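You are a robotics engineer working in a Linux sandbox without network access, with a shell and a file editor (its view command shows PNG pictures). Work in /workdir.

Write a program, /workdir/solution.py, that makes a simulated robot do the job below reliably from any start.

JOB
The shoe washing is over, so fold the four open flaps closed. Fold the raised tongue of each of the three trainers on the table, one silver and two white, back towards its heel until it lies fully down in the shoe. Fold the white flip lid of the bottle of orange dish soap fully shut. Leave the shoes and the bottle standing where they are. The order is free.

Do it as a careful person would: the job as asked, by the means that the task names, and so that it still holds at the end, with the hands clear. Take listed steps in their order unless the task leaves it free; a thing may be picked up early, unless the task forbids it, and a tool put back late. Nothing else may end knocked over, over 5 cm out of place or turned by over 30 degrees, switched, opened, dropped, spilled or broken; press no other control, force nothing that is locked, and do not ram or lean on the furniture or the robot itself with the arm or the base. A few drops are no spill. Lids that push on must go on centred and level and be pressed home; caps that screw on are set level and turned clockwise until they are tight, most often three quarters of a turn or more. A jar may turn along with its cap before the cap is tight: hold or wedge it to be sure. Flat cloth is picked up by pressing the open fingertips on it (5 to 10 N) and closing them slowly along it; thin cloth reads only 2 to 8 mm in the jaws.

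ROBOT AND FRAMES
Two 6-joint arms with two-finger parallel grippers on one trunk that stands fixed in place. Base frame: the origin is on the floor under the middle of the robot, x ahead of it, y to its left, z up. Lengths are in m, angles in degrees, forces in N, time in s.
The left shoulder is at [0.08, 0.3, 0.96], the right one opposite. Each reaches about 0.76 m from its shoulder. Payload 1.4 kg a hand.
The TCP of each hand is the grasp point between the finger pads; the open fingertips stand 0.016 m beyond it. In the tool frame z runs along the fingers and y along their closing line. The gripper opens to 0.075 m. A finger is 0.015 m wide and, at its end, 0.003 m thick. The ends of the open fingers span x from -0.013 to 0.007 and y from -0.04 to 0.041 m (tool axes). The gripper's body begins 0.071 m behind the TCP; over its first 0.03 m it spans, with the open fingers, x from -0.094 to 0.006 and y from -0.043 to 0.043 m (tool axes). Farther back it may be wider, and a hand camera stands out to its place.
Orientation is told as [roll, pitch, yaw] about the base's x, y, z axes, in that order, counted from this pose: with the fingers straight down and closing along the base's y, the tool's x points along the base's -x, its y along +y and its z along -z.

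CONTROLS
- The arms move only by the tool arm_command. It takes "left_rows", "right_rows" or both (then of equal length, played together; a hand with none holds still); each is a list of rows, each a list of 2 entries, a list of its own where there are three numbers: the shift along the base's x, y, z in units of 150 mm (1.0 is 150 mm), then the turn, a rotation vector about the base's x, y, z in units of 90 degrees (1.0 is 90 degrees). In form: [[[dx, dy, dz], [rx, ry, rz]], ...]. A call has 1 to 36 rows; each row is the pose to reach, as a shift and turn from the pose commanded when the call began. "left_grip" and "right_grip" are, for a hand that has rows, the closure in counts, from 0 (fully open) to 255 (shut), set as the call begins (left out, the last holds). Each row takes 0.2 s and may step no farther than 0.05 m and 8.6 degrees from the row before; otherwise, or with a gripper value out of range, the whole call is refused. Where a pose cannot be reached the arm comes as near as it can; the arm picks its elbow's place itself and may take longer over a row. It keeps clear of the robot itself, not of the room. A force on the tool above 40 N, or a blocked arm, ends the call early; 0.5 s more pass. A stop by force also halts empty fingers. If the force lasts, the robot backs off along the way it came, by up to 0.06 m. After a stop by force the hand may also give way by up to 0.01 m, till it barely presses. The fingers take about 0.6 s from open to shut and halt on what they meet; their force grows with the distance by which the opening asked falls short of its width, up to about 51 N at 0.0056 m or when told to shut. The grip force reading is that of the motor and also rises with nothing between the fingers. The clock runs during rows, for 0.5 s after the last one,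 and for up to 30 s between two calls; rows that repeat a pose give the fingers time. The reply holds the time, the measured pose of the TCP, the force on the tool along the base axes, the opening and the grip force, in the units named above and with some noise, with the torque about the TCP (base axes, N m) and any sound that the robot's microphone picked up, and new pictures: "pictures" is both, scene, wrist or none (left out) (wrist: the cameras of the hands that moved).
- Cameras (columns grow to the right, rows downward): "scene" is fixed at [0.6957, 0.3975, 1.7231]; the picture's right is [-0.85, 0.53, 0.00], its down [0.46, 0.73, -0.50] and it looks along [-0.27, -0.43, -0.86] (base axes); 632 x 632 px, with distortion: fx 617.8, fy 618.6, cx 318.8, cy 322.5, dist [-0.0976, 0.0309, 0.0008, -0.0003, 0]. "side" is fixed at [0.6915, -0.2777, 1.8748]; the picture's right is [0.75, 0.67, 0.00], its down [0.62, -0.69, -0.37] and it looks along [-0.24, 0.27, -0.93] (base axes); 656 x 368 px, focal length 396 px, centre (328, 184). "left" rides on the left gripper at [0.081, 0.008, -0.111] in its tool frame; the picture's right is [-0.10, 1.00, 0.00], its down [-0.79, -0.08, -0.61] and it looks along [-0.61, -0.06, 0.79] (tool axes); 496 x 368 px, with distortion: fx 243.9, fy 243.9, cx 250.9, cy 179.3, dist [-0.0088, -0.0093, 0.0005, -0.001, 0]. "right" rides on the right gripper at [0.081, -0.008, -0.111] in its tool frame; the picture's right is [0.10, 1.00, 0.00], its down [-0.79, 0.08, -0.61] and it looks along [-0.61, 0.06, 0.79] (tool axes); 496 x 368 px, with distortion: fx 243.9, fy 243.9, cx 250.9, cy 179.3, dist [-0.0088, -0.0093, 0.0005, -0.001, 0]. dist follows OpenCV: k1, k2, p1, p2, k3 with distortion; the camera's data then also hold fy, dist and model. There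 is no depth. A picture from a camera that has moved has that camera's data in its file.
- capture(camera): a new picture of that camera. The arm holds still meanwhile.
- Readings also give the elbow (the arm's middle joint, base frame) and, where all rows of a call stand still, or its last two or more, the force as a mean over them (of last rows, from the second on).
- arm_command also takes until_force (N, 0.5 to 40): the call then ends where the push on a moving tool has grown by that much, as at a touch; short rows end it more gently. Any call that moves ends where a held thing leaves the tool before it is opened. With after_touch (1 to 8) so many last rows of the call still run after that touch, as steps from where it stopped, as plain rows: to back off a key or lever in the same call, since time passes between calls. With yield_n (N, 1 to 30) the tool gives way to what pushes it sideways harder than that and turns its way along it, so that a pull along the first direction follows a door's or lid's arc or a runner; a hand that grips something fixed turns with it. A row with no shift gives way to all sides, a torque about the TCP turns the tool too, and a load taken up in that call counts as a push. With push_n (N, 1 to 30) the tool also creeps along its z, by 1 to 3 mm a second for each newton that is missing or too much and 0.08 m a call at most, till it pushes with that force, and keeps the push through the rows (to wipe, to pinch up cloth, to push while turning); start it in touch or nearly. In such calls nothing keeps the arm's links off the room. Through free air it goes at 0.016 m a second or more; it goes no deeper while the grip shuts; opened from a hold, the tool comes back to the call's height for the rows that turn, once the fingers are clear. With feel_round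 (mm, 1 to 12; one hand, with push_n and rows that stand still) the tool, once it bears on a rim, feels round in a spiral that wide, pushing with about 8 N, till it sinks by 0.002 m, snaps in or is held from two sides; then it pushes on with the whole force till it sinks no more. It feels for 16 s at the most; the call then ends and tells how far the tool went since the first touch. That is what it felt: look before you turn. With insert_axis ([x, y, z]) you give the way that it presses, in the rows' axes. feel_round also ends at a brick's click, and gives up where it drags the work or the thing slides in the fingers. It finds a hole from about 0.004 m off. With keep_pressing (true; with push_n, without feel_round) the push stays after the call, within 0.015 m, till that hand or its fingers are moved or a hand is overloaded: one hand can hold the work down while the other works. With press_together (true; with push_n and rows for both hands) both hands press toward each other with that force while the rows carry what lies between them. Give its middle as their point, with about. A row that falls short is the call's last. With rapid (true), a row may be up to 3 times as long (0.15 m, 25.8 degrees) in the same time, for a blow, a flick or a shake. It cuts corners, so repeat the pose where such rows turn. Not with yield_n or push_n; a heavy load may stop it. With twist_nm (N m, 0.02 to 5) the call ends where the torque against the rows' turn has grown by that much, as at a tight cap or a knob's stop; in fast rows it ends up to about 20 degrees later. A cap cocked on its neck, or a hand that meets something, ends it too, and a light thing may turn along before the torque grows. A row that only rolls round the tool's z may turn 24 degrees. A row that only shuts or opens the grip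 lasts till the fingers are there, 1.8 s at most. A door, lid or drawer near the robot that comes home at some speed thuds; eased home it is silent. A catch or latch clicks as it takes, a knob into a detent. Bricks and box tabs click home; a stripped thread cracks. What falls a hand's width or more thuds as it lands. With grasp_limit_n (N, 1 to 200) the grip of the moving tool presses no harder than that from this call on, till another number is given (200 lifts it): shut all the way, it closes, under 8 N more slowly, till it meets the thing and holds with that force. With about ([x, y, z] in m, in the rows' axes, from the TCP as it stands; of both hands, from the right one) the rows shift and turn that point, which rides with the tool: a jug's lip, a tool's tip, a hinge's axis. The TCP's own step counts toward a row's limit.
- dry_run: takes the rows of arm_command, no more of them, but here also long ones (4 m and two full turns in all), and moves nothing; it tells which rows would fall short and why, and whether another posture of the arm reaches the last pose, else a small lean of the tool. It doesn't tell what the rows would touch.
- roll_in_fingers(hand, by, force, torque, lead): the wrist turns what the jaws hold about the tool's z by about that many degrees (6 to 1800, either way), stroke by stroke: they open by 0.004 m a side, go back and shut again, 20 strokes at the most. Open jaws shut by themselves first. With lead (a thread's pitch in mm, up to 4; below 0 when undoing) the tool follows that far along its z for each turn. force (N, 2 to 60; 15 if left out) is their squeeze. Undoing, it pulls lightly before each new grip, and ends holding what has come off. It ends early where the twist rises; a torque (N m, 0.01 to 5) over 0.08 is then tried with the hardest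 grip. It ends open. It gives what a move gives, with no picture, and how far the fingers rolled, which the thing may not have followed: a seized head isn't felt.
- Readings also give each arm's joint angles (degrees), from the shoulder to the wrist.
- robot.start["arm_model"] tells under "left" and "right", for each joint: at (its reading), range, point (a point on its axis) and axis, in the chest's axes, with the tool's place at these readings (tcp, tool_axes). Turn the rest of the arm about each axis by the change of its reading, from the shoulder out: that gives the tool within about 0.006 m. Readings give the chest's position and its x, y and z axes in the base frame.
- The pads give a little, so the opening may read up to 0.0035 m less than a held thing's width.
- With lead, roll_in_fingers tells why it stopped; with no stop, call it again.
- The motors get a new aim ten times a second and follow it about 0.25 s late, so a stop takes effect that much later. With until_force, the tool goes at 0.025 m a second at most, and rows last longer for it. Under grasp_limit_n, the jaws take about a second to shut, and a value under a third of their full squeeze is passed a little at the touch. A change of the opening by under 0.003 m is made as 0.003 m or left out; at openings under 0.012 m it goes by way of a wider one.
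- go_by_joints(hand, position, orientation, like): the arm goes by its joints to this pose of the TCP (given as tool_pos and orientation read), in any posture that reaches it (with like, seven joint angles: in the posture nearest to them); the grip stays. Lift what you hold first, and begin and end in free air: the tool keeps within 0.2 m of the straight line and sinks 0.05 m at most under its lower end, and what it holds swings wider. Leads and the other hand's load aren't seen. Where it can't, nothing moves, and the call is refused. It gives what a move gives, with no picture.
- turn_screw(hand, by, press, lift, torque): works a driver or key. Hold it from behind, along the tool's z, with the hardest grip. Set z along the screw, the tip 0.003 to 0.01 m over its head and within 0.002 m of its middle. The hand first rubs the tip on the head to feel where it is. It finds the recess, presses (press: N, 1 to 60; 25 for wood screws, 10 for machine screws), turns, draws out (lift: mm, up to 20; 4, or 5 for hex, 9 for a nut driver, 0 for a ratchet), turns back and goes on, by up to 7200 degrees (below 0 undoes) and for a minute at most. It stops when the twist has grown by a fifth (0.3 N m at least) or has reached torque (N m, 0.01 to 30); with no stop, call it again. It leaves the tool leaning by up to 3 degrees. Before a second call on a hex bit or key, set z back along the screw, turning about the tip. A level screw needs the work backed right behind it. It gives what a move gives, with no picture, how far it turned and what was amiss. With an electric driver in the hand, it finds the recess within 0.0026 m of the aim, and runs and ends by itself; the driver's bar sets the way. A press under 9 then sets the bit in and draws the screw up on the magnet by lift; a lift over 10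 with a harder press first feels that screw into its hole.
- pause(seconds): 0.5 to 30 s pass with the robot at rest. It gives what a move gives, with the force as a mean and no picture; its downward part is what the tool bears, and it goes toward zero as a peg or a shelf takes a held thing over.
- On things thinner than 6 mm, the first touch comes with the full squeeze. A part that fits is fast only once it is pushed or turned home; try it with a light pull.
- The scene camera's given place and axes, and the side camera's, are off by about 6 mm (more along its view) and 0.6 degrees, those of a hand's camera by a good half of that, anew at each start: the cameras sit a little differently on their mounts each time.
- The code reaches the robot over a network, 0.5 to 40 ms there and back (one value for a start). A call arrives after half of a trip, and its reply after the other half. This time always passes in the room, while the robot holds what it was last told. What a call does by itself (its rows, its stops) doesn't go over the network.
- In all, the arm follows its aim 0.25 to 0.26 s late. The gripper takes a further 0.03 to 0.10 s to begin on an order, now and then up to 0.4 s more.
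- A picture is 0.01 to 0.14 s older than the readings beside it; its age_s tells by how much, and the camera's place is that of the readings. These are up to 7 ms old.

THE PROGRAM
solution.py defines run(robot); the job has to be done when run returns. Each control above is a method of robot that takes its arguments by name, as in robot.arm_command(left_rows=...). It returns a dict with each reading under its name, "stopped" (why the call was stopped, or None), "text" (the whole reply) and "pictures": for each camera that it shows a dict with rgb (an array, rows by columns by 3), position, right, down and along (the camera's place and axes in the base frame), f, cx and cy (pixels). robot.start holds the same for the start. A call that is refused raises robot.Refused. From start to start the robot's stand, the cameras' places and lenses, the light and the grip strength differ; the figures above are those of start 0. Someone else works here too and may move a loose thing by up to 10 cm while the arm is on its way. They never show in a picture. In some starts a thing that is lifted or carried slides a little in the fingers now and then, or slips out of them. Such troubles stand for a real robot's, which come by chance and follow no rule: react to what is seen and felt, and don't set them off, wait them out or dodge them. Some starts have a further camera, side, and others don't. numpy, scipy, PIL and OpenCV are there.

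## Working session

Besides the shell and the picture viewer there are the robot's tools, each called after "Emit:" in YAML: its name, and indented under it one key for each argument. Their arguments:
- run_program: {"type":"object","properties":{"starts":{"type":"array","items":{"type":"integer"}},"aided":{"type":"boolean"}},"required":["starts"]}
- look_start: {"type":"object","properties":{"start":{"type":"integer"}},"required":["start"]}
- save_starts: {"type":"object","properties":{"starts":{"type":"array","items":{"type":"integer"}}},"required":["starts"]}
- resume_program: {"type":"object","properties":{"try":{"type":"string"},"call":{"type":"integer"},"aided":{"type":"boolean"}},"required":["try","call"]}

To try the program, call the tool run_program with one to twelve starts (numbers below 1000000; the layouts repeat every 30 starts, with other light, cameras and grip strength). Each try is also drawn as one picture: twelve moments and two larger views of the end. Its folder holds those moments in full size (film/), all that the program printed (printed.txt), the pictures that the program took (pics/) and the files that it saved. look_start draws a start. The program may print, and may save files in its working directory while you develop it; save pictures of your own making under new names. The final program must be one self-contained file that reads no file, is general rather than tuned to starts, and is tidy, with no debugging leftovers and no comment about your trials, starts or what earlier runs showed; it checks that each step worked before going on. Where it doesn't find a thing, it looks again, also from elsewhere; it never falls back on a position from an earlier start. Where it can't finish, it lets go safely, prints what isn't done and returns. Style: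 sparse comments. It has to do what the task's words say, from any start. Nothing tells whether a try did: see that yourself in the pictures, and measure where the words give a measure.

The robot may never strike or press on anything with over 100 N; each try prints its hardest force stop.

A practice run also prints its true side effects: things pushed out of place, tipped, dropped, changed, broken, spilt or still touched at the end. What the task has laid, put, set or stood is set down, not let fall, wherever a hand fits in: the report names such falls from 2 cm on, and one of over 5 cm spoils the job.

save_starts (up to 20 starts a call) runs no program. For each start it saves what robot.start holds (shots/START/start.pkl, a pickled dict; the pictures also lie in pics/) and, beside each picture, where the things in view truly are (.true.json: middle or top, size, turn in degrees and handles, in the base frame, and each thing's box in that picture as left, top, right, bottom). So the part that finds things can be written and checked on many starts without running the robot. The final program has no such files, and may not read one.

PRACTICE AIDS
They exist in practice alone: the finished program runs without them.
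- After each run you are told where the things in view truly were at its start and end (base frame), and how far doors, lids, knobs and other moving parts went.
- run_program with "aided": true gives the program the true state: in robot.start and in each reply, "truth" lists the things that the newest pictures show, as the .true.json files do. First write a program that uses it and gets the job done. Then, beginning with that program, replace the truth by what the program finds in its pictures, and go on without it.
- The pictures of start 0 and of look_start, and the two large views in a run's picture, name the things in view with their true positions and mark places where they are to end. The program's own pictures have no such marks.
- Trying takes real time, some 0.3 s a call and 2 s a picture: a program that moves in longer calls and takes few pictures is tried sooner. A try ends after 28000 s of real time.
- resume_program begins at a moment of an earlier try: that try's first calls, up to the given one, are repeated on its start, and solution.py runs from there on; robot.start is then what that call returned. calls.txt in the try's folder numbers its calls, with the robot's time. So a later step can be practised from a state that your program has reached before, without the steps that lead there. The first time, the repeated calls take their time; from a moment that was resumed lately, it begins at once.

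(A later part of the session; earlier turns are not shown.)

View /tmp/m.png

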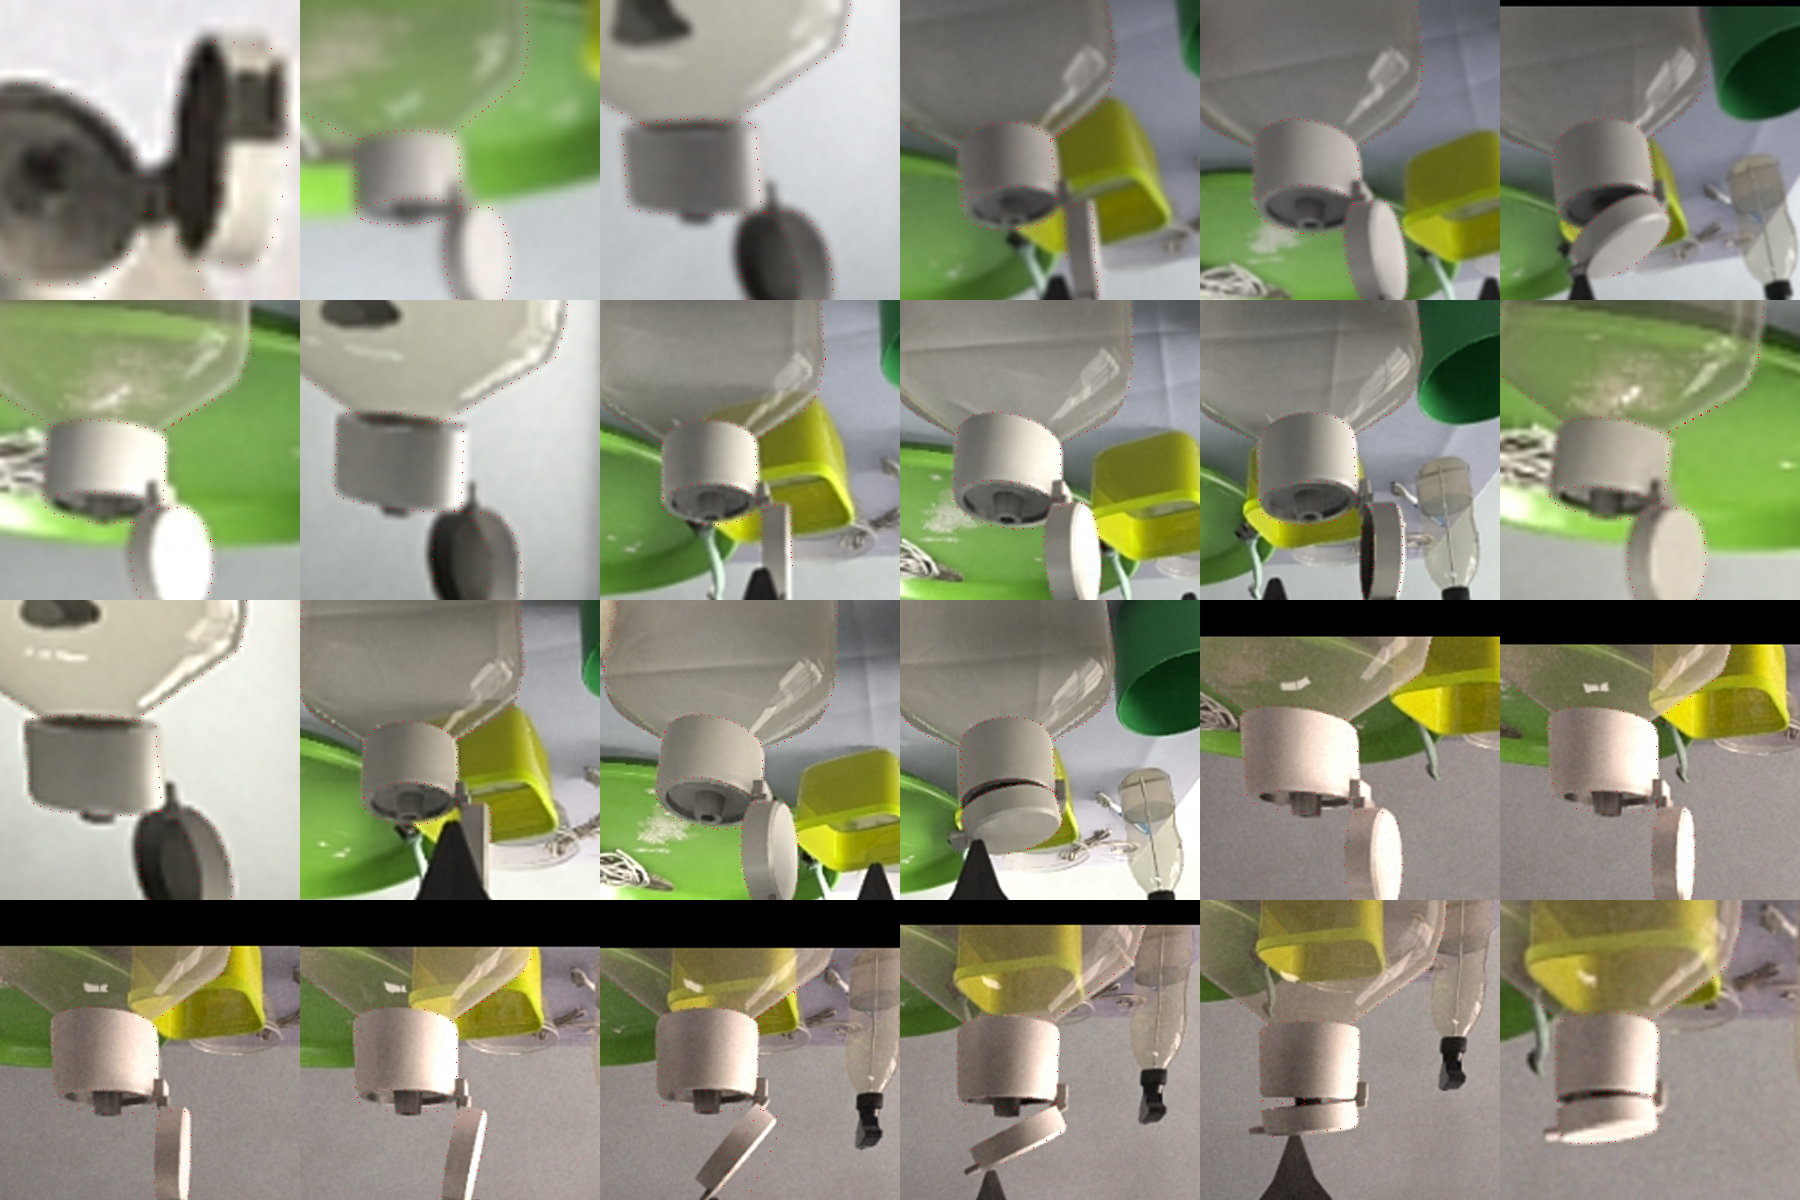

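```bash
cd /workdir; ls -la . dev runs; cat dev/shapes.py; cat dev/vis.py
```

```text
.:
total 32
drwxr-xr-x  7 agent agent 4096 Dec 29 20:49 .
drwxr-xr-x 22 root  root  4096 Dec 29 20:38 ..
drwxr-xr-x  2 agent agent 4096 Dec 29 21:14 dev
drwxr-xr-x  2 agent agent 4096 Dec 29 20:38 pics
drwxr-xr-x 13 agent agent 4096 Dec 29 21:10 runs
drwxr-xr-x 42 agent agent 4096 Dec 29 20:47 shots
-rw-r--r--  1 agent agent 3815 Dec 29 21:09 solution.py
drwxr-xr-x  3 agent agent 4096 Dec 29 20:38 start0

dev:
total 80
drwxr-xr-x 2 agent agent  4096 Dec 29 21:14 .
drwxr-xr-x 7 agent agent  4096 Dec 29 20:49 ..
-rw-r--r-- 1 agent agent  1478 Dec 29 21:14 bb.py
-rw-r--r-- 1 agent agent  1550 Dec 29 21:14 bundle.py
-rw-r--r-- 1 agent agent   968 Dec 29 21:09 data.py
-rw-r--r-- 1 agent agent  1549 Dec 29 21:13 dbg.py
-rw-r--r-- 1 agent agent  1565 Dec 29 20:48 e1.py
-rw-r--r-- 1 agent agent  1156 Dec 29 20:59 e2.py
-rw-r--r-- 1 agent agent  3914 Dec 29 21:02 e3.py
-rw-r--r-- 1 agent agent  1185 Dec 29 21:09 e4.py
-rw-r--r-- 1 agent agent   808 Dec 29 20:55 fitk.py
-rw-r--r-- 1 agent agent  1598 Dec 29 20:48 kin.py
-rw-r--r-- 1 agent agent  2630 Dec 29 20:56 lib0.py
-rw-r--r-- 1 agent agent  1434 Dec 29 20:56 model3.py
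-rw-r--r-- 1 agent agent   648 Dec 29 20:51 mont.py
-rw-r--r-- 1 agent agent  1396 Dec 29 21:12 shapes.py
-rw-r--r-- 1 agent agent   635 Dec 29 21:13 t1.py
-rw-r--r-- 1 agent agent 12102 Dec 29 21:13 vis.py

runs:
total 52
drwxr-xr-x 13 agent agent 4096 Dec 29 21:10 .
drwxr-xr-x  7 agent agent 4096 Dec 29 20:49 ..
drwxr-xr-x  4 agent agent 4096 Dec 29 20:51 003_start3
drwxr-xr-x  4 agent agent 4096 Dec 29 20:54 004_start3
drwxr-xr-x  4 agent agent 4096 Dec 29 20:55 005_start3
drwxr-xr-x  4 agent agent 4096 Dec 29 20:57 006_start3
drwxr-xr-x  4 agent agent 4096 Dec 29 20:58 007_start3
drwxr-xr-x  4 agent agent 4096 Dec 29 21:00 008_start3
drwxr-xr-x  4 agent agent 4096 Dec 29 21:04 009_start0
drwxr-xr-x  4 agent agent 4096 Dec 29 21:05 009_start1
drwxr-xr-x  4 agent agent 4096 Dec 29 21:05 009_start2
drwxr-xr-x  4 agent agent 4096 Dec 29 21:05 009_start4
drwxr-xr-x  4 agent agent 4096 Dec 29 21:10 010_start10
# Half outlines of a trainer from toe to heel, in mm from the foot of its tongue: along, across, up.
SHOE_RINGS = [
    [(-66, 0, 6), (-55, 24, 4), (-30, 41, 1), (10, 50, 0), (50, 46, 0), (85, 41, 0), (125, 44, 0), (162, 35, 0), (180, 18, 1), (185, 0, 2)],
    [(-71, 0, 22), (-59, 25, 21), (-32, 42, 20), (10, 50, 20), (50, 46, 23), (85, 41, 26), (125, 43, 29), (162, 34, 31), (180, 18, 32), (185, 0, 32)],
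    [(-55, 0, 42), (-45, 20, 42), (-25, 34, 44), (10, 40, 46), (50, 39, 52), (85, 38, 55), (125, 38, 55), (155, 30, 58), (170, 16, 60), (175, 0, 60)],
    [(-2, 0, 60), (-2, 12, 59), (0, 24, 55), (20, 28, 62), (50, 28, 75), (82, 36, 88), (120, 35, 80), (150, 28, 96), (166, 15, 96), (170, 0, 95)],
    [(4, 0, 59), (4, 12, 58), (7, 22, 55), (20, 23, 62), (50, 22, 75), (82, 28, 87), (120, 28, 79), (145, 22, 95), (157, 12, 95), (160, 0, 94)],
]
# The folded tongue from its foot to its end: middle line and one edge.
TONGUE_ROWS = [
    [(0, 0, 59), (1, 23, 54)], [(22, 0, 75), (25, 27, 67)], [(46, 0, 90), (50, 31, 81)],
    [(70, 0, 103), (74, 31, 94)], [(88, 0, 110), (89, 27, 103)], [(96, 0, 112), (96, 14, 110)],
]
# Rings of the bottle from its foot up, and of the shut lid: half width, half depth, height.
BOTTLE_RINGS = [(38, 23, 2), (41, 26, 8), (41, 26, 128), (42, 27, 185), (37, 25, 199), (16, 16, 219), (17, 17, 220), (17, 17, 246)]
LID_RINGS = [(17, 17, 248), (17, 17, 256)]
import cv2
import numpy as np
from scipy.spatial.transform import Rotation
from shapes import *

TABLE = 0.72
# A pose is x, y, z, yaw, roll, pitch, the flap's angle from shut, and the flap's stretch.
X, Y, Z, YAW, ROLL, PITCH, FLAP, STRETCH = range(8)
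# Expected cues of each surface: dark, cloth, orange.
TONES = {"ground": (-1, 1, -1), "sole": (0, -1, 0), "upper": (-.5, -1, 0), "tongue": (-.5, -1, 0), "opening": (3, 0, 0),
         "soap": (0, 0, 1.5), "glass": (0, 0, -1), "cap": (0, 0, -1), "bore": (0, 0, 0), "lid": (0, 0, 0)}
SEE_THROUGH = ("ground", "glass")


def unit(v):
    return v / np.maximum(np.linalg.norm(v, axis=-1, keepdims=True), 1e-12)


class Model:
    """A triangle mesh made of sheets (rows of points, a tone per band, on the flap or not)."""

    def __init__(self, sheets, hinge):
        self.hinge = np.array(hinge) / 1000
        corners, tones = [], []
        for rows, bands, on_flap in sheets:
            g = np.dstack([np.array(rows) / 1000, np.full(np.shape(rows)[:2], on_flap)])
            for i, tone in enumerate(bands):
                for j in range(g.shape[1] - 1):
                    corners += [(g[i, j], g[i, j + 1], g[i + 1, j + 1]), (g[i, j], g[i + 1, j + 1], g[i + 1, j])]
                    tones += [tone, tone]
        self.points, index = np.unique(np.round(np.reshape(corners, (-1, 4)), 6) + 0.0, axis=0, return_inverse=True)
        faces = index.reshape(-1, 3)
        whole = (faces != np.roll(faces, 1, 1)).all(1)
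        self.faces, self.tones = faces[whole], np.array(tones)[whole]
        sides = {}
        for k, face in enumerate(self.faces):
            if self.tones[k] != "ground":
                for a, b in zip(face, np.roll(face, 1)):
                    sides.setdefault((min(a, b), max(a, b)), []).append(k)
        self.edges = np.array(list(sides))
        self.beside = np.array([(f[0], f[-1]) for f in sides.values()])

    def place(self, points, poses):
        """Base coordinates [pose, point, 3] of model points."""
        poses = np.atleast_2d(poses)
        turn = Rotation.from_euler("zxy", poses[:, YAW:FLAP], degrees=True).as_matrix()
        flap = Rotation.from_euler("y", -poses[:, [FLAP]], degrees=True).as_matrix()
        flap = flap * np.c_[poses[:, STRETCH], np.ones(len(poses)), poses[:, STRETCH]][:, None]
        local = points[:, :3] - self.hinge
        local = np.where(points[:, 3:] > 0.5, local @ flap.transpose(0, 2, 1), local)
        return local @ turn.transpose(0, 2, 1) + poses[:, None, :3]

    def samples(self, pose, view, count=300, anywhere=False):
        """The visible outlines and surfaces at this pose, as model points with weights on the cue maps."""
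        world = self.place(self.points, pose)[0]
        pixels = view.project(world)
        rays = (world - view.position)[self.faces]
        facing = np.linalg.det(rays)
        one, two = self.beside.T
        edges = self.edges[(one == two) | (facing[one] * facing[two] < 0) | (self.tones[one] != self.tones[two])]
        span = pixels[edges[:, 1]] - pixels[edges[:, 0]]
        length = np.linalg.norm(span, axis=1)
        reach = np.r_[0, np.cumsum(length)]
        at = (np.arange(count) + 0.5) / count * reach[-1]
        k = np.searchsorted(reach, at) - 1
        part = ((at - reach[k]) / length[k])[:, None]
        self.dbg = edges[k], part
        outline = self.points[edges[k, 0]] * (1 - part) + self.points[edges[k, 1]] * part
        twice = 2 * np.arctan2(span[k, 0], -span[k, 1])
        weights = np.c_[np.cos(twice), np.sin(twice), np.zeros((count, 3))]

        tone = np.array([TONES[t] for t in self.tones], float)
        a, b = (pixels[self.faces[:, i]] - pixels[self.faces[:, 0]] for i in (1, 2))
        area = np.cumsum(abs(a[:, 0] * b[:, 1] - a[:, 1] * b[:, 0]) * tone.any(1))
        k = np.searchsorted(area, (np.arange(count) + 0.5) / count * area[-1])
        mix = np.random.default_rng(0).dirichlet([1, 1, 1], count)
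        points = np.vstack([outline, np.einsum("nc,ncd->nd", mix, self.points[self.faces[k]])])
        weights = np.vstack([weights, np.c_[np.zeros((count, 2)), tone[k]]])

        clear = np.isin(self.tones, SEE_THROUGH)
        world = self.place(points, pose)[0]
        sight = world - view.position
        share = sight @ np.linalg.inv(rays[~clear & (abs(facing) > 1e-12)])
        behind = share.sum(2) > 1 + 0.003 / np.linalg.norm(sight, axis=1)
        seen = ~((share.min(2) > 1e-4) & (behind | np.r_[np.zeros(count, bool), clear[k]])).any(0)
        if not anywhere:
            seen &= view.read(view.free, world[None])[0] > 0.5
        self.dbg = self.dbg + (seen[:count],)
        for part in slice(count), slice(count, None):
            weights[part] /= max(seen[part].sum(), count / 5)
        return points[seen], weights[seen]


def mirrored(half):
    half = np.array(half, float)
    return np.concatenate([half, half[..., -2::-1, :] * (1, -1, 1)], -2)


def ovals(rings, sides=20):
    turn = np.linspace(0, 2 * np.pi, sides + 1)
    return np.array([np.c_[a * np.cos(turn), b * np.sin(turn), np.full(sides + 1, z)] for a, b, z in rings])


def shoe_model(rings=SHOE_RINGS, tongue=TONGUE_ROWS):
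    rings = mirrored(rings)
    ground = [(rings[0] - (58, 0, 0)) * (a, b, 0) + (58, 0, 0) for a, b in ((1.3, 1.7), (1.08, 1.2))]
    shell = [*ground, *rings, rings[-1] * (1, 0, 1)]
    return Model([(shell[:2], ["ground"], 0), (shell[2:], ["sole", "upper", "upper", "upper", "opening"], 0),
                  (mirrored(np.array(tongue)[:, ::-1]), ["tongue"] * (len(tongue) - 1), 1)], (0, 0, 57))


def bottle_model(rings=BOTTLE_RINGS, lid=LID_RINGS):
    body = ovals([*rings, (0, 0, rings[-1][2])])
    level = ovals([rings[2], (0, 0, rings[2][2])])
    ground = ovals([(75, 60, 0), (48, 33, 0)])
    return Model([(ground, ["ground"], 0), (level, ["soap"], 0),
                  (body, ["soap", "soap", "glass", "glass", "glass", "cap", "cap", "bore"], 0),
                  (ovals([(0, 0, lid[0][2]), *lid, (0, 0, lid[-1][2])]), ["bore", "lid", "lid"], 1)], (-19, 0, 248))


class View:
    """A picture with its camera, as maps of edge direction and colour cues."""

    def __init__(self, picture, hidden=None):
        self.picture = picture
        self.position = np.array(picture["position"])
        self.axes = np.array([picture["right"], picture["down"], picture["along"]])
        self.rgb = cv2.GaussianBlur(picture["rgb"].astype(np.float32), (0, 0), 0.8)
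        self.free = np.ones(self.rgb.shape[:2], np.float32)
        self.maps = {}

    def project(self, points):
        c = self.picture
        q = ((points - self.position) @ self.axes.T).astype(np.float32)
        depth = np.maximum(q[..., 2], 0.01)
        x, y = q[..., 0] / depth, q[..., 1] / depth
        k1, k2, p1, p2, k3 = (float(k) for k in c.get("dist", np.zeros(5)))
        r = np.minimum(x * x + y * y, 2)
        gain = 1 + r * (k1 + r * (k2 + r * k3))
        u = x * gain + 2 * p1 * x * y + p2 * (r + 2 * x * x)
        v = y * gain + 2 * p2 * x * y + p1 * (r + 2 * y * y)
        return np.stack([c["f"] * u + c["cx"], c.get("fy", c["f"]) * v + c["cy"]], -1).astype(np.float32)

    def read(self, image, points):
        return cv2.remap(image, self.project(points), None, cv2.INTER_LINEAR)

    def hide(self, points):
        cv2.fillConvexPoly(self.free, cv2.convexHull(self.project(points).astype(np.int32)), 0)

    def cues(self, blur):
        if not self.maps:
            self.maps[0] = np.dstack([*self.edge_cues(), *self.colour_cues()]) * self.free[..., None]
        if blur not in self.maps:
            self.maps[blur] = cv2.GaussianBlur(self.maps[0], (0, 0), blur) * np.float32([np.hypot(1, blur)] * 2 + [1] * 3)
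        return self.maps[blur]

    def edge_cues(self):
        log = np.log(self.rgb + 20)
        grey = log.mean(2, keepdims=True)
        channels = np.dstack([grey, cv2.GaussianBlur(log - grey, (0, 0), 0.7) * 1.5])
        gx, gy = (cv2.Scharr(channels, -1, *d, scale=1 / 32) for d in ((1, 0), (0, 1)))
        xx, yy, xy = ((a * b).sum(2) for a, b in ((gx, gx), (gy, gy), (gx, gy)))
        slope = np.sqrt(xx + yy) + 1e-6
        ridge = slope / cv2.dilate(slope, np.ones((3, 3)))
        gain = ridge ** 3 / (slope * (slope + 0.025))
        return (xx - yy) * gain, 2 * xy * gain

    def colour_cues(self):
        log = np.log(cv2.GaussianBlur(self.rgb, (0, 0), 0.8) + 5)
        x, y = np.meshgrid(np.linspace(0.35, 0.8, 60), np.linspace(-0.55, 0.55, 120))
        top = self.read(log * self.free[..., None], np.dstack([x, y, np.full(x.shape, TABLE)])).reshape(-1, 3)
        top = top[top.min(1) > 3.5]
        blue = top[:, 2] - top[:, 0]
        cloth = np.median(top[blue >= np.median(blue)], 0) if len(top) else np.full(3, 5.0)
        r, g, b = np.moveaxis(log - cloth.astype(np.float32), 2, 0)
        dark = np.clip(-(r + g + b) / 3 - 0.4, 0, 0.7) / 0.7
        like_cloth = np.clip(1 - np.hypot(r - b, r + b - 2 * g) / 0.12, -0.5, 0.5)
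        orange = np.clip(np.minimum(r - g - 0.1, g - b - 0.1) / 0.15, 0, 1) * (r - g < 0.8) * (1 - dark)
        return dark, like_cloth, orange


def scores(model, view, poses, samples, blur):
    points, weights = samples
    return np.concatenate([np.einsum("pnc,nc->p", view.read(view.cues(blur), model.place(points, poses[i:i + 2000])), weights)
                           for i in range(0, len(poses), 2000)])


def pulls(model, view, pose, points, weights, width):
    """For each outline point: how its pixel moves with the pose, how far off the edge lies, and how surely."""
    steps = np.array([1e-3] * 3 + [0.5] * 4 + [0.01])
    pixels = view.project(model.place(points, pose + np.vstack([np.zeros(8), np.diag(steps)])))
    angle = np.arctan2(weights[:, 1], weights[:, 0]) / 2
    normal = np.c_[np.cos(angle), np.sin(angle)]
    slope = np.einsum("pnc,nc->np", pixels[1:] - pixels[0], normal) / steps
    offsets = np.arange(-2.5 * width, 2.5 * width + 0.1, 0.5)
    line = cv2.remap(view.cues(0)[..., :2], (pixels[0][:, None] + offsets[:, None] * normal[:, None]).astype(np.float32),
                     None, cv2.INTER_LINEAR)
    edge = np.clip(np.einsum("nsc,nc->ns", line, unit(weights[:, :2])), 0, 1) ** 2 * np.exp(-0.5 * (offsets / width) ** 2)
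    mass = edge.sum(1) + 1e-9
    return slope, edge @ offsets / mass, mass / (mass + 0.3), normal


def refine(model, view, pose, guess, spread, widths):
    for width in widths:
        points, weights = model.samples(pose, view)
        outline = weights[:, :2].any(1)
        if outline.sum() < 20:
            break
        for _ in range(4):
            slope, off, sure, _ = pulls(model, view, pose, points[outline], weights[outline], width)
            a = slope * spread
            w = sure * 0.3 / width ** 2
            drift = (pose - guess) / np.maximum(spread, 1e-9)
            pose = pose + spread * np.linalg.solve((a.T * w) @ a + np.eye(8), (a.T * w) @ off - drift)
    return pose


def rate(model, view, pose):
    points, weights = model.samples(pose, view)
    return scores(model, view, pose[None], (points, weights), 0.7)[0] if len(points) else 0.0


def fit(model, view, guess, spread, tries=5):
    """The pose near the guess that suits the picture best; spread is how far off each entry may be."""
    spread = np.array(spread, float)
    samples = model.samples(guess, view)
    if len(samples[0]) < 40:
        return guess, 0.0
    span = np.linalg.norm(guess[:3] - view.position) / view.picture["f"]
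    blur = float(np.clip(np.round(spread[:3].max() / span / 4), 1, 4))
    draws = np.random.default_rng(0).standard_normal((3000, 8)) * [1.2, 1.2, 1.2, .5, .5, .5, .7, 0]
    value = scores(model, view, guess + draws * spread, samples, blur) - 0.003 * (draws ** 2).sum(1)
    best = []
    for k in np.argsort(-value)[:tries]:
        pose = refine(model, view, guess + draws[k] * spread, guess, spread, (1.3 * blur + 1, 0.6 * blur + 1, 1.2))
        value = rate(model, view, pose)
        best.append((value - 0.002 * (((pose - guess) / np.maximum(spread, 1e-9)) ** 2).sum(), value, pose))
    _, value, pose = max(best, key=lambda b: b[0])
    return pose, value
```

```bash
cd /workdir; cat dev/lib0.py; cat dev/e3.py; cat dev/dbg.py; cat dev/data.py; cat dev/mont.py
```

```text
import numpy as np, time
from scipy.spatial.transform import Rotation as Rot
R0=np.diag([-1.,1,-1])
def rpy(r,p,y): return Rot.from_euler('xyz',[r,p,y],degrees=True).as_matrix()@R0
class Arm:
    def __init__(s,robot,hand):
        s.r=robot;s.h=hand;s.last=robot.start
        s.p,s.R=s.meas()
    def meas(s):
        return np.array(s.last[s.h+'_tool_pos']),rpy(*s.last[s.h+'_orientation'])
    def force(s): return np.array(s.last[s.h+'_contact_force'])
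    def path(s,poses,step=0.03,turn=7,grip=None,hold=0,**kw):
        rows=[];p,R=s.p,s.R
        for q,Q in poses:
            q=np.array(q,float)
            v=Rot.from_matrix(Q@R.T).as_rotvec()
            n=max(1,int(np.ceil(max(np.linalg.norm(q-p)/step,np.degrees(np.linalg.norm(v))/turn)-1e-6)))
            for i in range(1,n+1): rows.append((p+(q-p)*i/n,Rot.from_rotvec(v*i/n).as_matrix()@R))
            p,R=q,Q
        rows+=[rows[-1]]*hold
        pics=kw.pop('pictures',None)
        while rows:
            ch,rows=rows[:36],rows[36:]
            a={s.h+'_rows':[[((p-s.p)/.15).tolist(),(Rot.from_matrix(R@s.R.T).as_rotvec()/(np.pi/2)).tolist()] for p,R in ch]}
            if grip is not None: a[s.h+'_grip']=grip
            if pics and not rows: a['pictures']=pics
            s.last=s.r.arm_command(**a,**kw)
            s.p,s.R=ch[-1]
            if s.last['stopped']:
                print('STOP',s.last['text'])
                s.p,s.R=s.meas();break
        return s.last
    def go(s,p,R=None,**kw): return s.path([(p,s.R if R is None else R)],**kw)
    def log(s,tag=''):
        p,R=s.meas()
        t={x['name']:x for x in s.last.get('truth',[]) } if isinstance(s.last.get('truth'),list) else {}
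        print(tag,s.h[0],'t%.1f'%s.last['time_s'],'cmd',np.round(s.p,3),'err mm',np.round((p-s.p)*1000,1),'deg',np.round(np.degrees(Rot.from_matrix(R@s.R.T).as_rotvec()),1),'F',s.force(),[ (n[:11],x['now']) for n,x in t.items() if 'now' in x] if s.last.get('pictures') else '', s.last.get('sound',''))
def truth(rep): return {x['name']:x for x in rep['truth']}
KP=np.array([80,80,1e9,80,10,10,10.])
def fk(m,q):
    R=np.eye(3);t=np.zeros(3);A=[];P=[]
    for i in range(7):
        a=np.array(m['axis'][i]);p=np.array(m['point'][i])
        P.append(R@p+t);A.append(R@a)
        Ri=Rot.from_rotvec(a*np.radians(q[i]-m['at'][i])).as_matrix()
        t=R@(p-Ri@p)+t;R=R@Ri
    return R@np.array(m['tcp'])+t,R@np.array(m['tool_axes']).T,np.array(A),np.array(P)
def press_pose(m,q,p,R,F):
    p0,R0_,A,P=fk(m,q)
    tip=p0+.016*R0_[:,2]
    dq=np.degrees(np.cross(A,tip-P)@np.array(F)/KP)
    p1,R1,_,_=fk(m,np.array(q)+dq)
    return p+p1-p0,R1@R0_.T@R
import pickle
NOSE=np.array([0.004,0,0.016])
def run(robot):
    A={h:Arm(robot,h) for h in ('left','right')}
    M=robot.start['arm_model']
    T=truth(robot.start)
    LOG=[]
    def look(tag,cams):
        pics={}
        for c in cams:
            if c in robot.start['pictures']:
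                r=robot.capture(camera=c);pics.update(r['pictures'])
                for n,x in truth(r).items():
                    if 'size' in x and n in T and np.linalg.norm(np.subtract(x['centre'],T[n]['centre']))>.004: print('MOVED',tag,r['time_s'],n,T[n]['centre'],x['centre'],T[n]['yaw'],x['yaw'])
                    T[n]=x
        LOG.append(dict(tag=tag,pics=pics,truth=dict(T),read={k:v for k,v in r.items() if k not in('pictures','truth')}))
    def nose(a):
        p,R=a.meas();return p+R@NOSE
    def to(a,pts,R,**kw): return a.path([(np.array(p)-R@NOSE,R) for p in pts],**kw)
    def rest(a):
        s=1 if a.h=='left' else -1
        to(a,[[0.30,0.48*s,1.03]],rpy(0,-36,0))
    def feel(a,floor):
        xy=nose(a)[:2];err0=nose(a)[2]-(a.p+a.R@NOSE)[2]
        for i in range(15):
            n=nose(a)
            a.go(a.p+np.r_[(xy-n[:2])*.7,-.005],step=.004)
            e=nose(a)[2]-(a.p+a.R@NOSE)[2]
            if e>.016 or nose(a)[2]<floor:break
        print('  feel',i,np.round(nose(a),4),round(e,4),round(err0,4))
    def press(a,f):
        p,R=a.meas();q=a.last[a.h+'_joint angles']
        fs=list(np.linspace(0,f,int(f/2)+2)[1:])+[f]*4+list(np.linspace(f,0,int(f/4)+2)[1:])
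        a.path([press_pose(M[a.h],q,p,R,[0,0,-x]) for x in fs],step=.05,turn=8.5)
        return a.last.get('heard')
    for a in A.values():
        a.go(a.p+[-.02,0,.09],grip=255);rest(a)
    look('rest',['scene','side','left','right'])
    print(robot.dry_run(left_rows=[[[3,0,0],[0,0,0]]]))
    for name,h in (('white right trainer tongue','left'),('silver trainer tongue','right'),('white left trainer tongue','right')):
        a=A[h];R=rpy(0,-50,0)
        for k in range(3):
            pv=np.array(T[name]['pivot'])
            to(a,[pv+[-.15,0,.2]],R);look(name+' high',[h]) 
            to(a,[pv+[-.15,0,.09]],R)
            look(name+' pre',['scene','side',h])
            if np.linalg.norm(pv-T[name]['pivot'])<.005:break
        pv=np.array(T[name]['pivot']);ax=np.array(T[name]['axis']);u=np.cross([0,0,1],ax)
        arc=lambda d,r: pv+r*(np.cos(np.radians(d))*u+[0,0,np.sin(np.radians(d))])
        to(a,[pv-.11*u+[0,0,.07]]+[arc(d,.085) for d in (125,105,85,70)]+[pv+.065*u+[0,0,.068]],R,step=.01)
        feel(a,pv[2]);press(a,5)
        to(a,[nose(a)+[0,0,.04],pv+[-.03,0,.15]],R,step=.015)
        to(a,[pv+[-.15,0,.2]],R)
        look(name+' after',['scene','side',h]);print(name,T[name]['now'])
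        if name!='silver trainer tongue': rest(a)
    a=A['left'];R=rpy(0,-36,0);name='dish soap flip lid'
    for k in range(3):
        pv=np.array(T[name]['pivot'])
        to(a,[pv+[-.13,0,.03]],R)
        look('lid far',['scene','side','left'])
        if np.linalg.norm(pv-T[name]['pivot'])<.005:break
    pv=np.array(T[name]['pivot']);ax=np.array(T[name]['axis']);u=np.cross([0,0,1],ax)
    to(a,[pv+[-.06,0,.04]-.0*u],R);look('lid near',['left'])
    to(a,[pv+[-.04,0,.025]-.035*u,pv+[0,0,.025]-.035*u],R,step=.01);look('lid beside',['left'])
    to(a,[pv+d*u+[0,0,z] for d,z in ((.012,.025),(.024,.018),(.031,.012))],R,step=.004);look('lid folded',['left'])
    print('lid',T[name]['now'],T['dish soap bottle'])
    feel(a,pv[2]-.02);look('lid touch',['left'])
    for f in (12,16,20,24,28,32,36):
        hd=press(a,f)
        if hd or a.last['stopped']:break
    print('PRESS',f,hd)
    to(a,[nose(a)+[0,0,.03]],R,step=.01);look('lid up',['left'])
    to(a,[pv+[-.06,0,.04]+.02*u],R);look('lid after',['left'])
    to(a,[pv+[-.13,0,.04]],R);rest(a)
    look('end',['scene','side'])
    print('END',[(n,x['now']) for n,x in T.items() if 'now' in x])
    pickle.dump(LOG,open('log.pkl','wb'))
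from vis import *
from data import *
from mont import mont
def overlay(model,view,poses,size=300,pad=1.15):
    poses=np.atleast_2d(poses)
    uv=view.project(model.place(model.points,poses[0])[0]);c=(uv.min(0)+uv.max(0))/2;s=size/((uv.max(0)-uv.min(0)).max()*pad)
    return draw(model,view,poses,c,s,size)
def draw(model,view,poses,c,s,size):
    A=np.array([[s,0,size/2-s*c[0]],[0,s,size/2-s*c[1]]])
    im=cv2.warpAffine(view.picture['rgb'][...,::-1].copy(),A,(size,size),flags=cv2.INTER_CUBIC)
    for p,col in zip(np.atleast_2d(poses),[(0,0,255),(255,255,0)]):
        P,W=model.samples(p,view,400)
        for q in view.project(model.place(P[abs(W[:,:2]).sum(1)>0],p)[0]): cv2.circle(im,tuple(np.round(A@[*q,1]).astype(int)),0 if size<350 else 1,col,-1)
    return im
def true_shoes(bx,closed=(0,0,0)):
    return [np.array([bx-.036,y,TABLE+.057,0,0,0,0 if c else a,s]) for y,a,s,c in zip((.1,-.1,-.3),(70,70,100),(1,1,1.2),closed)]
def true_bottle(bx,a=88): return np.array([bx,.299,.968,-90,0,0,a,1])
def wrist(pic):
    v=View(pic)
    for poly in ([(0,-.15),(-.04,-.11),(-.35,.27),(-.35,.5),(.35,.5),(.35,.27),(.04,-.11)],[(-.65,.38),(.65,.38),(.65,1),(-.65,1)]):
        v.hide(v.position+np.c_[poly,np.ones(len(poly))]@v.axes)
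    return v
def loadpic(path):
    c=json.load(open(path+'.json'));c['rgb']=cv2.imread(path+'.png')[...,::-1].copy();return c
def from_truth(t,stretch=1):
    u=np.cross([0,0,1],t['axis'])
    return np.array([*t['pivot'],np.degrees(np.arctan2(u[1],u[0])),0,0,t['now'],1.2 if 'silver' in t['name'] else 1.])
import pickle,json,glob,numpy as np,cv2
def shot(s):
    d=pickle.load(open(f'/workdir/shots/{s}/start.pkl','rb'))
    d['true']={c:{t['name']:t for t in json.load(open(f'/workdir/shots/{s}/pics/000_{c}.true.json'))['things']} for c in d['pictures']}
    d['bx']=[v['dish soap bottle']['centre'][0] for v in d['true'].values() if 'dish soap bottle' in v][0]
    return d
def proj(c,P):
    Q=(np.asarray(P,float)-c['position'])@np.array([c['right'],c['down'],c['along']]).T
    x,y=Q[...,0]/Q[...,2],Q[...,1]/Q[...,2]
    k1,k2,p1,p2,k3=c.get('dist',np.zeros(5))
    r=x*x+y*y;g=1+r*(k1+r*(k2+r*k3))
    return np.stack([c['f']*(x*g+2*p1*x*y+p2*(r+2*x*x))+c['cx'],c.get('fy',c['f'])*(y*g+p1*(r+2*y*y)+2*p2*x*y)+c['cy']],-1)
def rect(c,o,a,b,na,nb,px=.0005):
    i,j=np.meshgrid(np.arange(na)*px,np.arange(nb)*px)
    uv=proj(c,np.array(o)+i[...,None]*np.array(a)+j[...,None]*np.array(b)).astype('f4')
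    return cv2.remap(c['rgb'],uv[...,0],uv[...,1],cv2.INTER_CUBIC)
import sys,cv2,numpy as np
def mont(ims,cols,out='/tmp/m.png',scale=1):
    ims=[cv2.imread(i) if isinstance(i,str) else i for i in ims]
    ims=[cv2.resize(i,None,fx=scale,fy=scale,interpolation=cv2.INTER_CUBIC if scale>1 else cv2.INTER_AREA) for i in ims]
    h=max(i.shape[0] for i in ims);w=max(i.shape[1] for i in ims)
    rows=-(-len(ims)//cols)
    m=np.zeros((rows*h,cols*w,3),np.uint8)
    for k,i in enumerate(ims):
        if i.ndim==2:i=np.dstack([i]*3)
        m[k//cols*h:k//cols*h+i.shape[0],k%cols*w:k%cols*w+i.shape[1]]=i
    cv2.imwrite(out,m)
if __name__=='__main__': mont(sys.argv[3:],int(sys.argv[1]),scale=float(sys.argv[2]))
```

```bash
cd /workdir; cat dev/bundle.py; cat dev/bb.py; cat dev/kin.py; cat dev/t1.py; cat dev/e4.py
```

```text
from dbg import *
from scipy.spatial import cKDTree
def bundle(build,th0,free,views,iters,sig=6.,tie=None):
    """views: list of [view, guess, spread, pose]"""
    th=th0.copy()
    for width in iters:
        m=build(th);tree=cKDTree(m.points);D=np.zeros((len(m.points),3,len(free)))
        for i,f in enumerate(free):
            t=th.copy();t[f]+=.05;p=build(t).points
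            _,j=cKDTree(p).query(m.points);D[:,:,i]=(p[j]-m.points)[:,:3]/.05
        H=np.eye(len(free))/sig**2;g=-np.array([(th-th0)[f].flat[0] for f in free])/sig**2;tot=0
        for V in views:
            v,guess,spread,pose=V
            pose=V[3]=refine(m,v,pose,guess,spread,(width,))
            P,W=m.samples(pose,v,400);e,part,seen=m.dbg;o=W[:,:2].any(1)
            if o.sum()<20: continue
            slope,off,sure,n=pulls(m,v,pose,P[o],W[o],width)
            d=(D[e[:,0]]*(1-part[...,None])+D[e[:,1]]*part[...,None])[seen]
            px=v.project(m.place(P[o],pose)[0]);G=np.stack([((v.project(m.place(P[o]+np.eye(4)[k]*1e-3,pose)[0])-px)*n).sum(1)/1e-3 for k in range(3)],1)
            Js=np.einsum('nk,nkf->nf',G,d);a=slope*spread;w=sure*.3/width**2
            Hp=(a.T*w)@a+np.eye(8);C=(Js.T*w)@a;gp=(a.T*w)@off-(pose-guess)/np.maximum(spread,1e-9)
            H+=(Js.T*w)@Js-C@np.linalg.solve(Hp,C.T);g+=(Js.T*w)@off-C@np.linalg.solve(Hp,gp);tot+=sure.mean()
        step=np.linalg.solve(H,g)*1.5
        for i,f in enumerate(free): th[f]+=step[i]
        print(width,round(tot/len(views),3),round(abs(step).max(),2),end=' | ',flush=True)
    return th
from bundle import *
th=np.array([(38, 23, 2), (41, 26, 8), (41, 26, 118), (42, 27, 185), (38, 25, 200), (16, 16, 220), (17, 17, 221), (17, 17, 246),(17,17,248),(17,17,256)],float)
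build=lambda t:bottle_model(t[:8],t[8:])
free=[(i,j) for i in range(5) for j in range(3)]+[(5,slice(0,2)),(5,2),(slice(6,8),slice(0,2)),(6,2),(7,2),(slice(8,10),slice(0,2)),(8,2),(9,2)]
B=build(th);views=[]
def add(v,p,spread,lim):
    spread=np.array(spread,float);q,sc=fit(B,v,p,spread,tries=8)
    if sc>lim: views.append([v,p,spread,q])
for s in range(0,40,2):
    d=shot(s);add(View(d['pictures']['scene']),true_bottle(d['bx']),[.012,.012,.005,1,.6,.6,.1,0],.6)
W=[.015,.015,.02,3,3,3,.1,0]
for s in (0,1,4):
    for l in pickle.load(open(f'/workdir/runs/009_start{s}/log.pkl','rb')):
        if l['tag'] in('white right trainer tongue pre','rest','lid near','lid beside','lid folded'): add(wrist(l['pics']['left']),from_truth(l['truth']['dish soap flip lid']),W,.2)
for k,a in ((29,88),(30,88),(31,88),(32,88),(34,62.3),(36,38.9),(38,6.1),(40,6.1)):
    add(wrist(loadpic(f'/workdir/runs/003_start3/pics/{k+1:03d}_left')),true_bottle(.6,a),[.015,.015,.02,3,3,3,8,0],.1)
print(len(views))
th=bundle(build,th,free,views,[3,3,3,2,2,2,2,1.5,1.5,1.5,1.2,1.2,1.2,1,1,1])
print();print(np.round(th,1).tolist())
B=build(th);out=[]
for v,g,sp,q in views[-24:]:
    c=v.project(q[None,:3])[0];s=np.linalg.norm(q[:3]-v.position)*12
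    out.append(draw(B,v,q,c+np.array([-16,-50])/s,s,300))
mont(out,6)
import numpy as np, pickle
from scipy.spatial.transform import Rotation as Rot
from scipy.optimize import least_squares
R0=np.diag([-1.,1,-1])
def rpy(r,p,y): return Rot.from_euler('xyz',[r,p,y],degrees=True).as_matrix()@R0
S=pickle.load(open('/workdir/shots/0/start.pkl','rb'))
def fk(hand,q,pts=False):
    m=S['arm_model'][hand]
    R=np.eye(3);t=np.zeros(3);P=[]
    for i in range(7):
        a=np.array(m['axis'][i]);p=np.array(m['point'][i])
        P.append(R@p+t+[0,0,.96])
        if i==2: continue
        Ri=Rot.from_rotvec(a*np.radians(q[i]-m['at'][i])).as_matrix()
        t=R@(p-Ri@p)+t;R=R@Ri
    out=R@np.array(m['tcp'])+t+[0,0,.96],R@np.array(m['tool_axes']).T
    return out+(P,) if pts else out
def ik(hand,p,R,q0=None):
    m=S['arm_model'][hand]
    idx=[0,1,3,4,5,6]
    lo=np.array(m['range'])[idx,0];hi=np.array(m['range'])[idx,1]
    q=np.array(m['at'] if q0 is None else q0,float)
    def f(x):
        q[idx]=x
        pp,RR=fk(hand,q)
        return np.r_[pp-p,0.2*Rot.from_matrix(RR@R.T).as_rotvec()]
    r=least_squares(f,np.clip(q[idx],lo+1e-3,hi-1e-3),bounds=(lo,hi),x_scale=50)
    q[idx]=r.x
    return q,np.linalg.norm(r.fun)
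if __name__=='__main__':
    for name,p in [('far press',[.65,.1,.83]),('far+10',[.75,.1,.83]),('far pre',[.48,.1,.86]),('near pre',[.36,.1,.86]),('near-10',[.27,.3,.86]),('lid far',[.6,.28,.99]),('lid far+10',[.7,.28,.99]),('lid near',[.5,.28,.99]),('lid near-10',[.4,.28,.99])]:
        for th in (0,15,30,45,60,75,90):
            q,e=ik('left',np.array(p),rpy(0,-th,0))
            if e<.002: print(name,th,np.round(q).astype(int))
from dbg import *
import time
B=bottle_model();out=[]
for s in (0,1,4):
    L=pickle.load(open(f'/workdir/runs/009_start{s}/log.pkl','rb'))
    for l in L:
        if l['tag'] in('lid far','lid near','lid beside','lid folded','lid up','lid after'):
            v=wrist(l['pics']['left']);p=from_truth(l['truth']['dish soap flip lid'])
            t=time.time();q,sc=fit(B,v,p,[.015,.015,.02,5,3,3,3,0],tries=10)
            print(s,l['tag'],np.round((q-p)*[1000,1000,1000,1,1,1,1,100],1)[:7],round(sc,2),round(time.time()-t,2))
            c=v.project(q[None,:3])[0]
            out.append(draw(B,v,q,c+[-10,-30],1.6,300))
mont(out,6)
import pickle
def run(robot):
    A={h:Arm(robot,h) for h in ('left','right')}
    LOG=[]
    def shot(a,tag):
        r=robot.capture(camera=a.h);LOG.append(dict(tag=tag,pics=r['pictures'],truth=truth(r),read={k:v for k,v in a.last.items() if k not in('pictures','truth')}))
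    a=A['right'];b=A['left']
    shot(a,'open');shot(b,'open')
    a.go(a.p+[-.02,0,.09]);b.go(b.p+[-.02,0,.12])
    a.go([.40,-.52,.95],rpy(0,-50,60));a.go([.51,-.47,.85],rpy(0,-50,85),hold=2);shot(a,'silver side')
    a.go([.51,-.47,.95],rpy(0,-30,85),hold=2);shot(a,'silver side hi')
    a.go([.40,-.4,1.0],rpy(0,0,0));a.go([.5,-.3,.96],rpy(0,15,0),hold=2);shot(a,'silver top')
    a.go([.47,-.1,.96],rpy(0,15,0),hold=2);shot(a,'white top')
    a.go([.47,-.2,.96],rpy(0,-15,70),hold=2);shot(a,'white side hi')
    a.go([.35,-.4,1.0],rpy(0,-20,0))
    b.go([.36,.33,1.0],rpy(0,-50,0));b.go([.40,.33,.88],rpy(0,-52,0),hold=2);shot(b,'bottle')
    b.go([.42,.33,.94],hold=2);shot(b,'bottle');b.go([.45,.33,.96],hold=2);shot(b,'bottle');b.go([.47,.34,.96],hold=2);shot(b,'bottle')
    b.go([.40,.33,1.06]);b.go([.45,.28,1.06],rpy(0,-20,0),hold=2);shot(b,'bottle top')
    pickle.dump(LOG,open('log.pkl','wb'))
```

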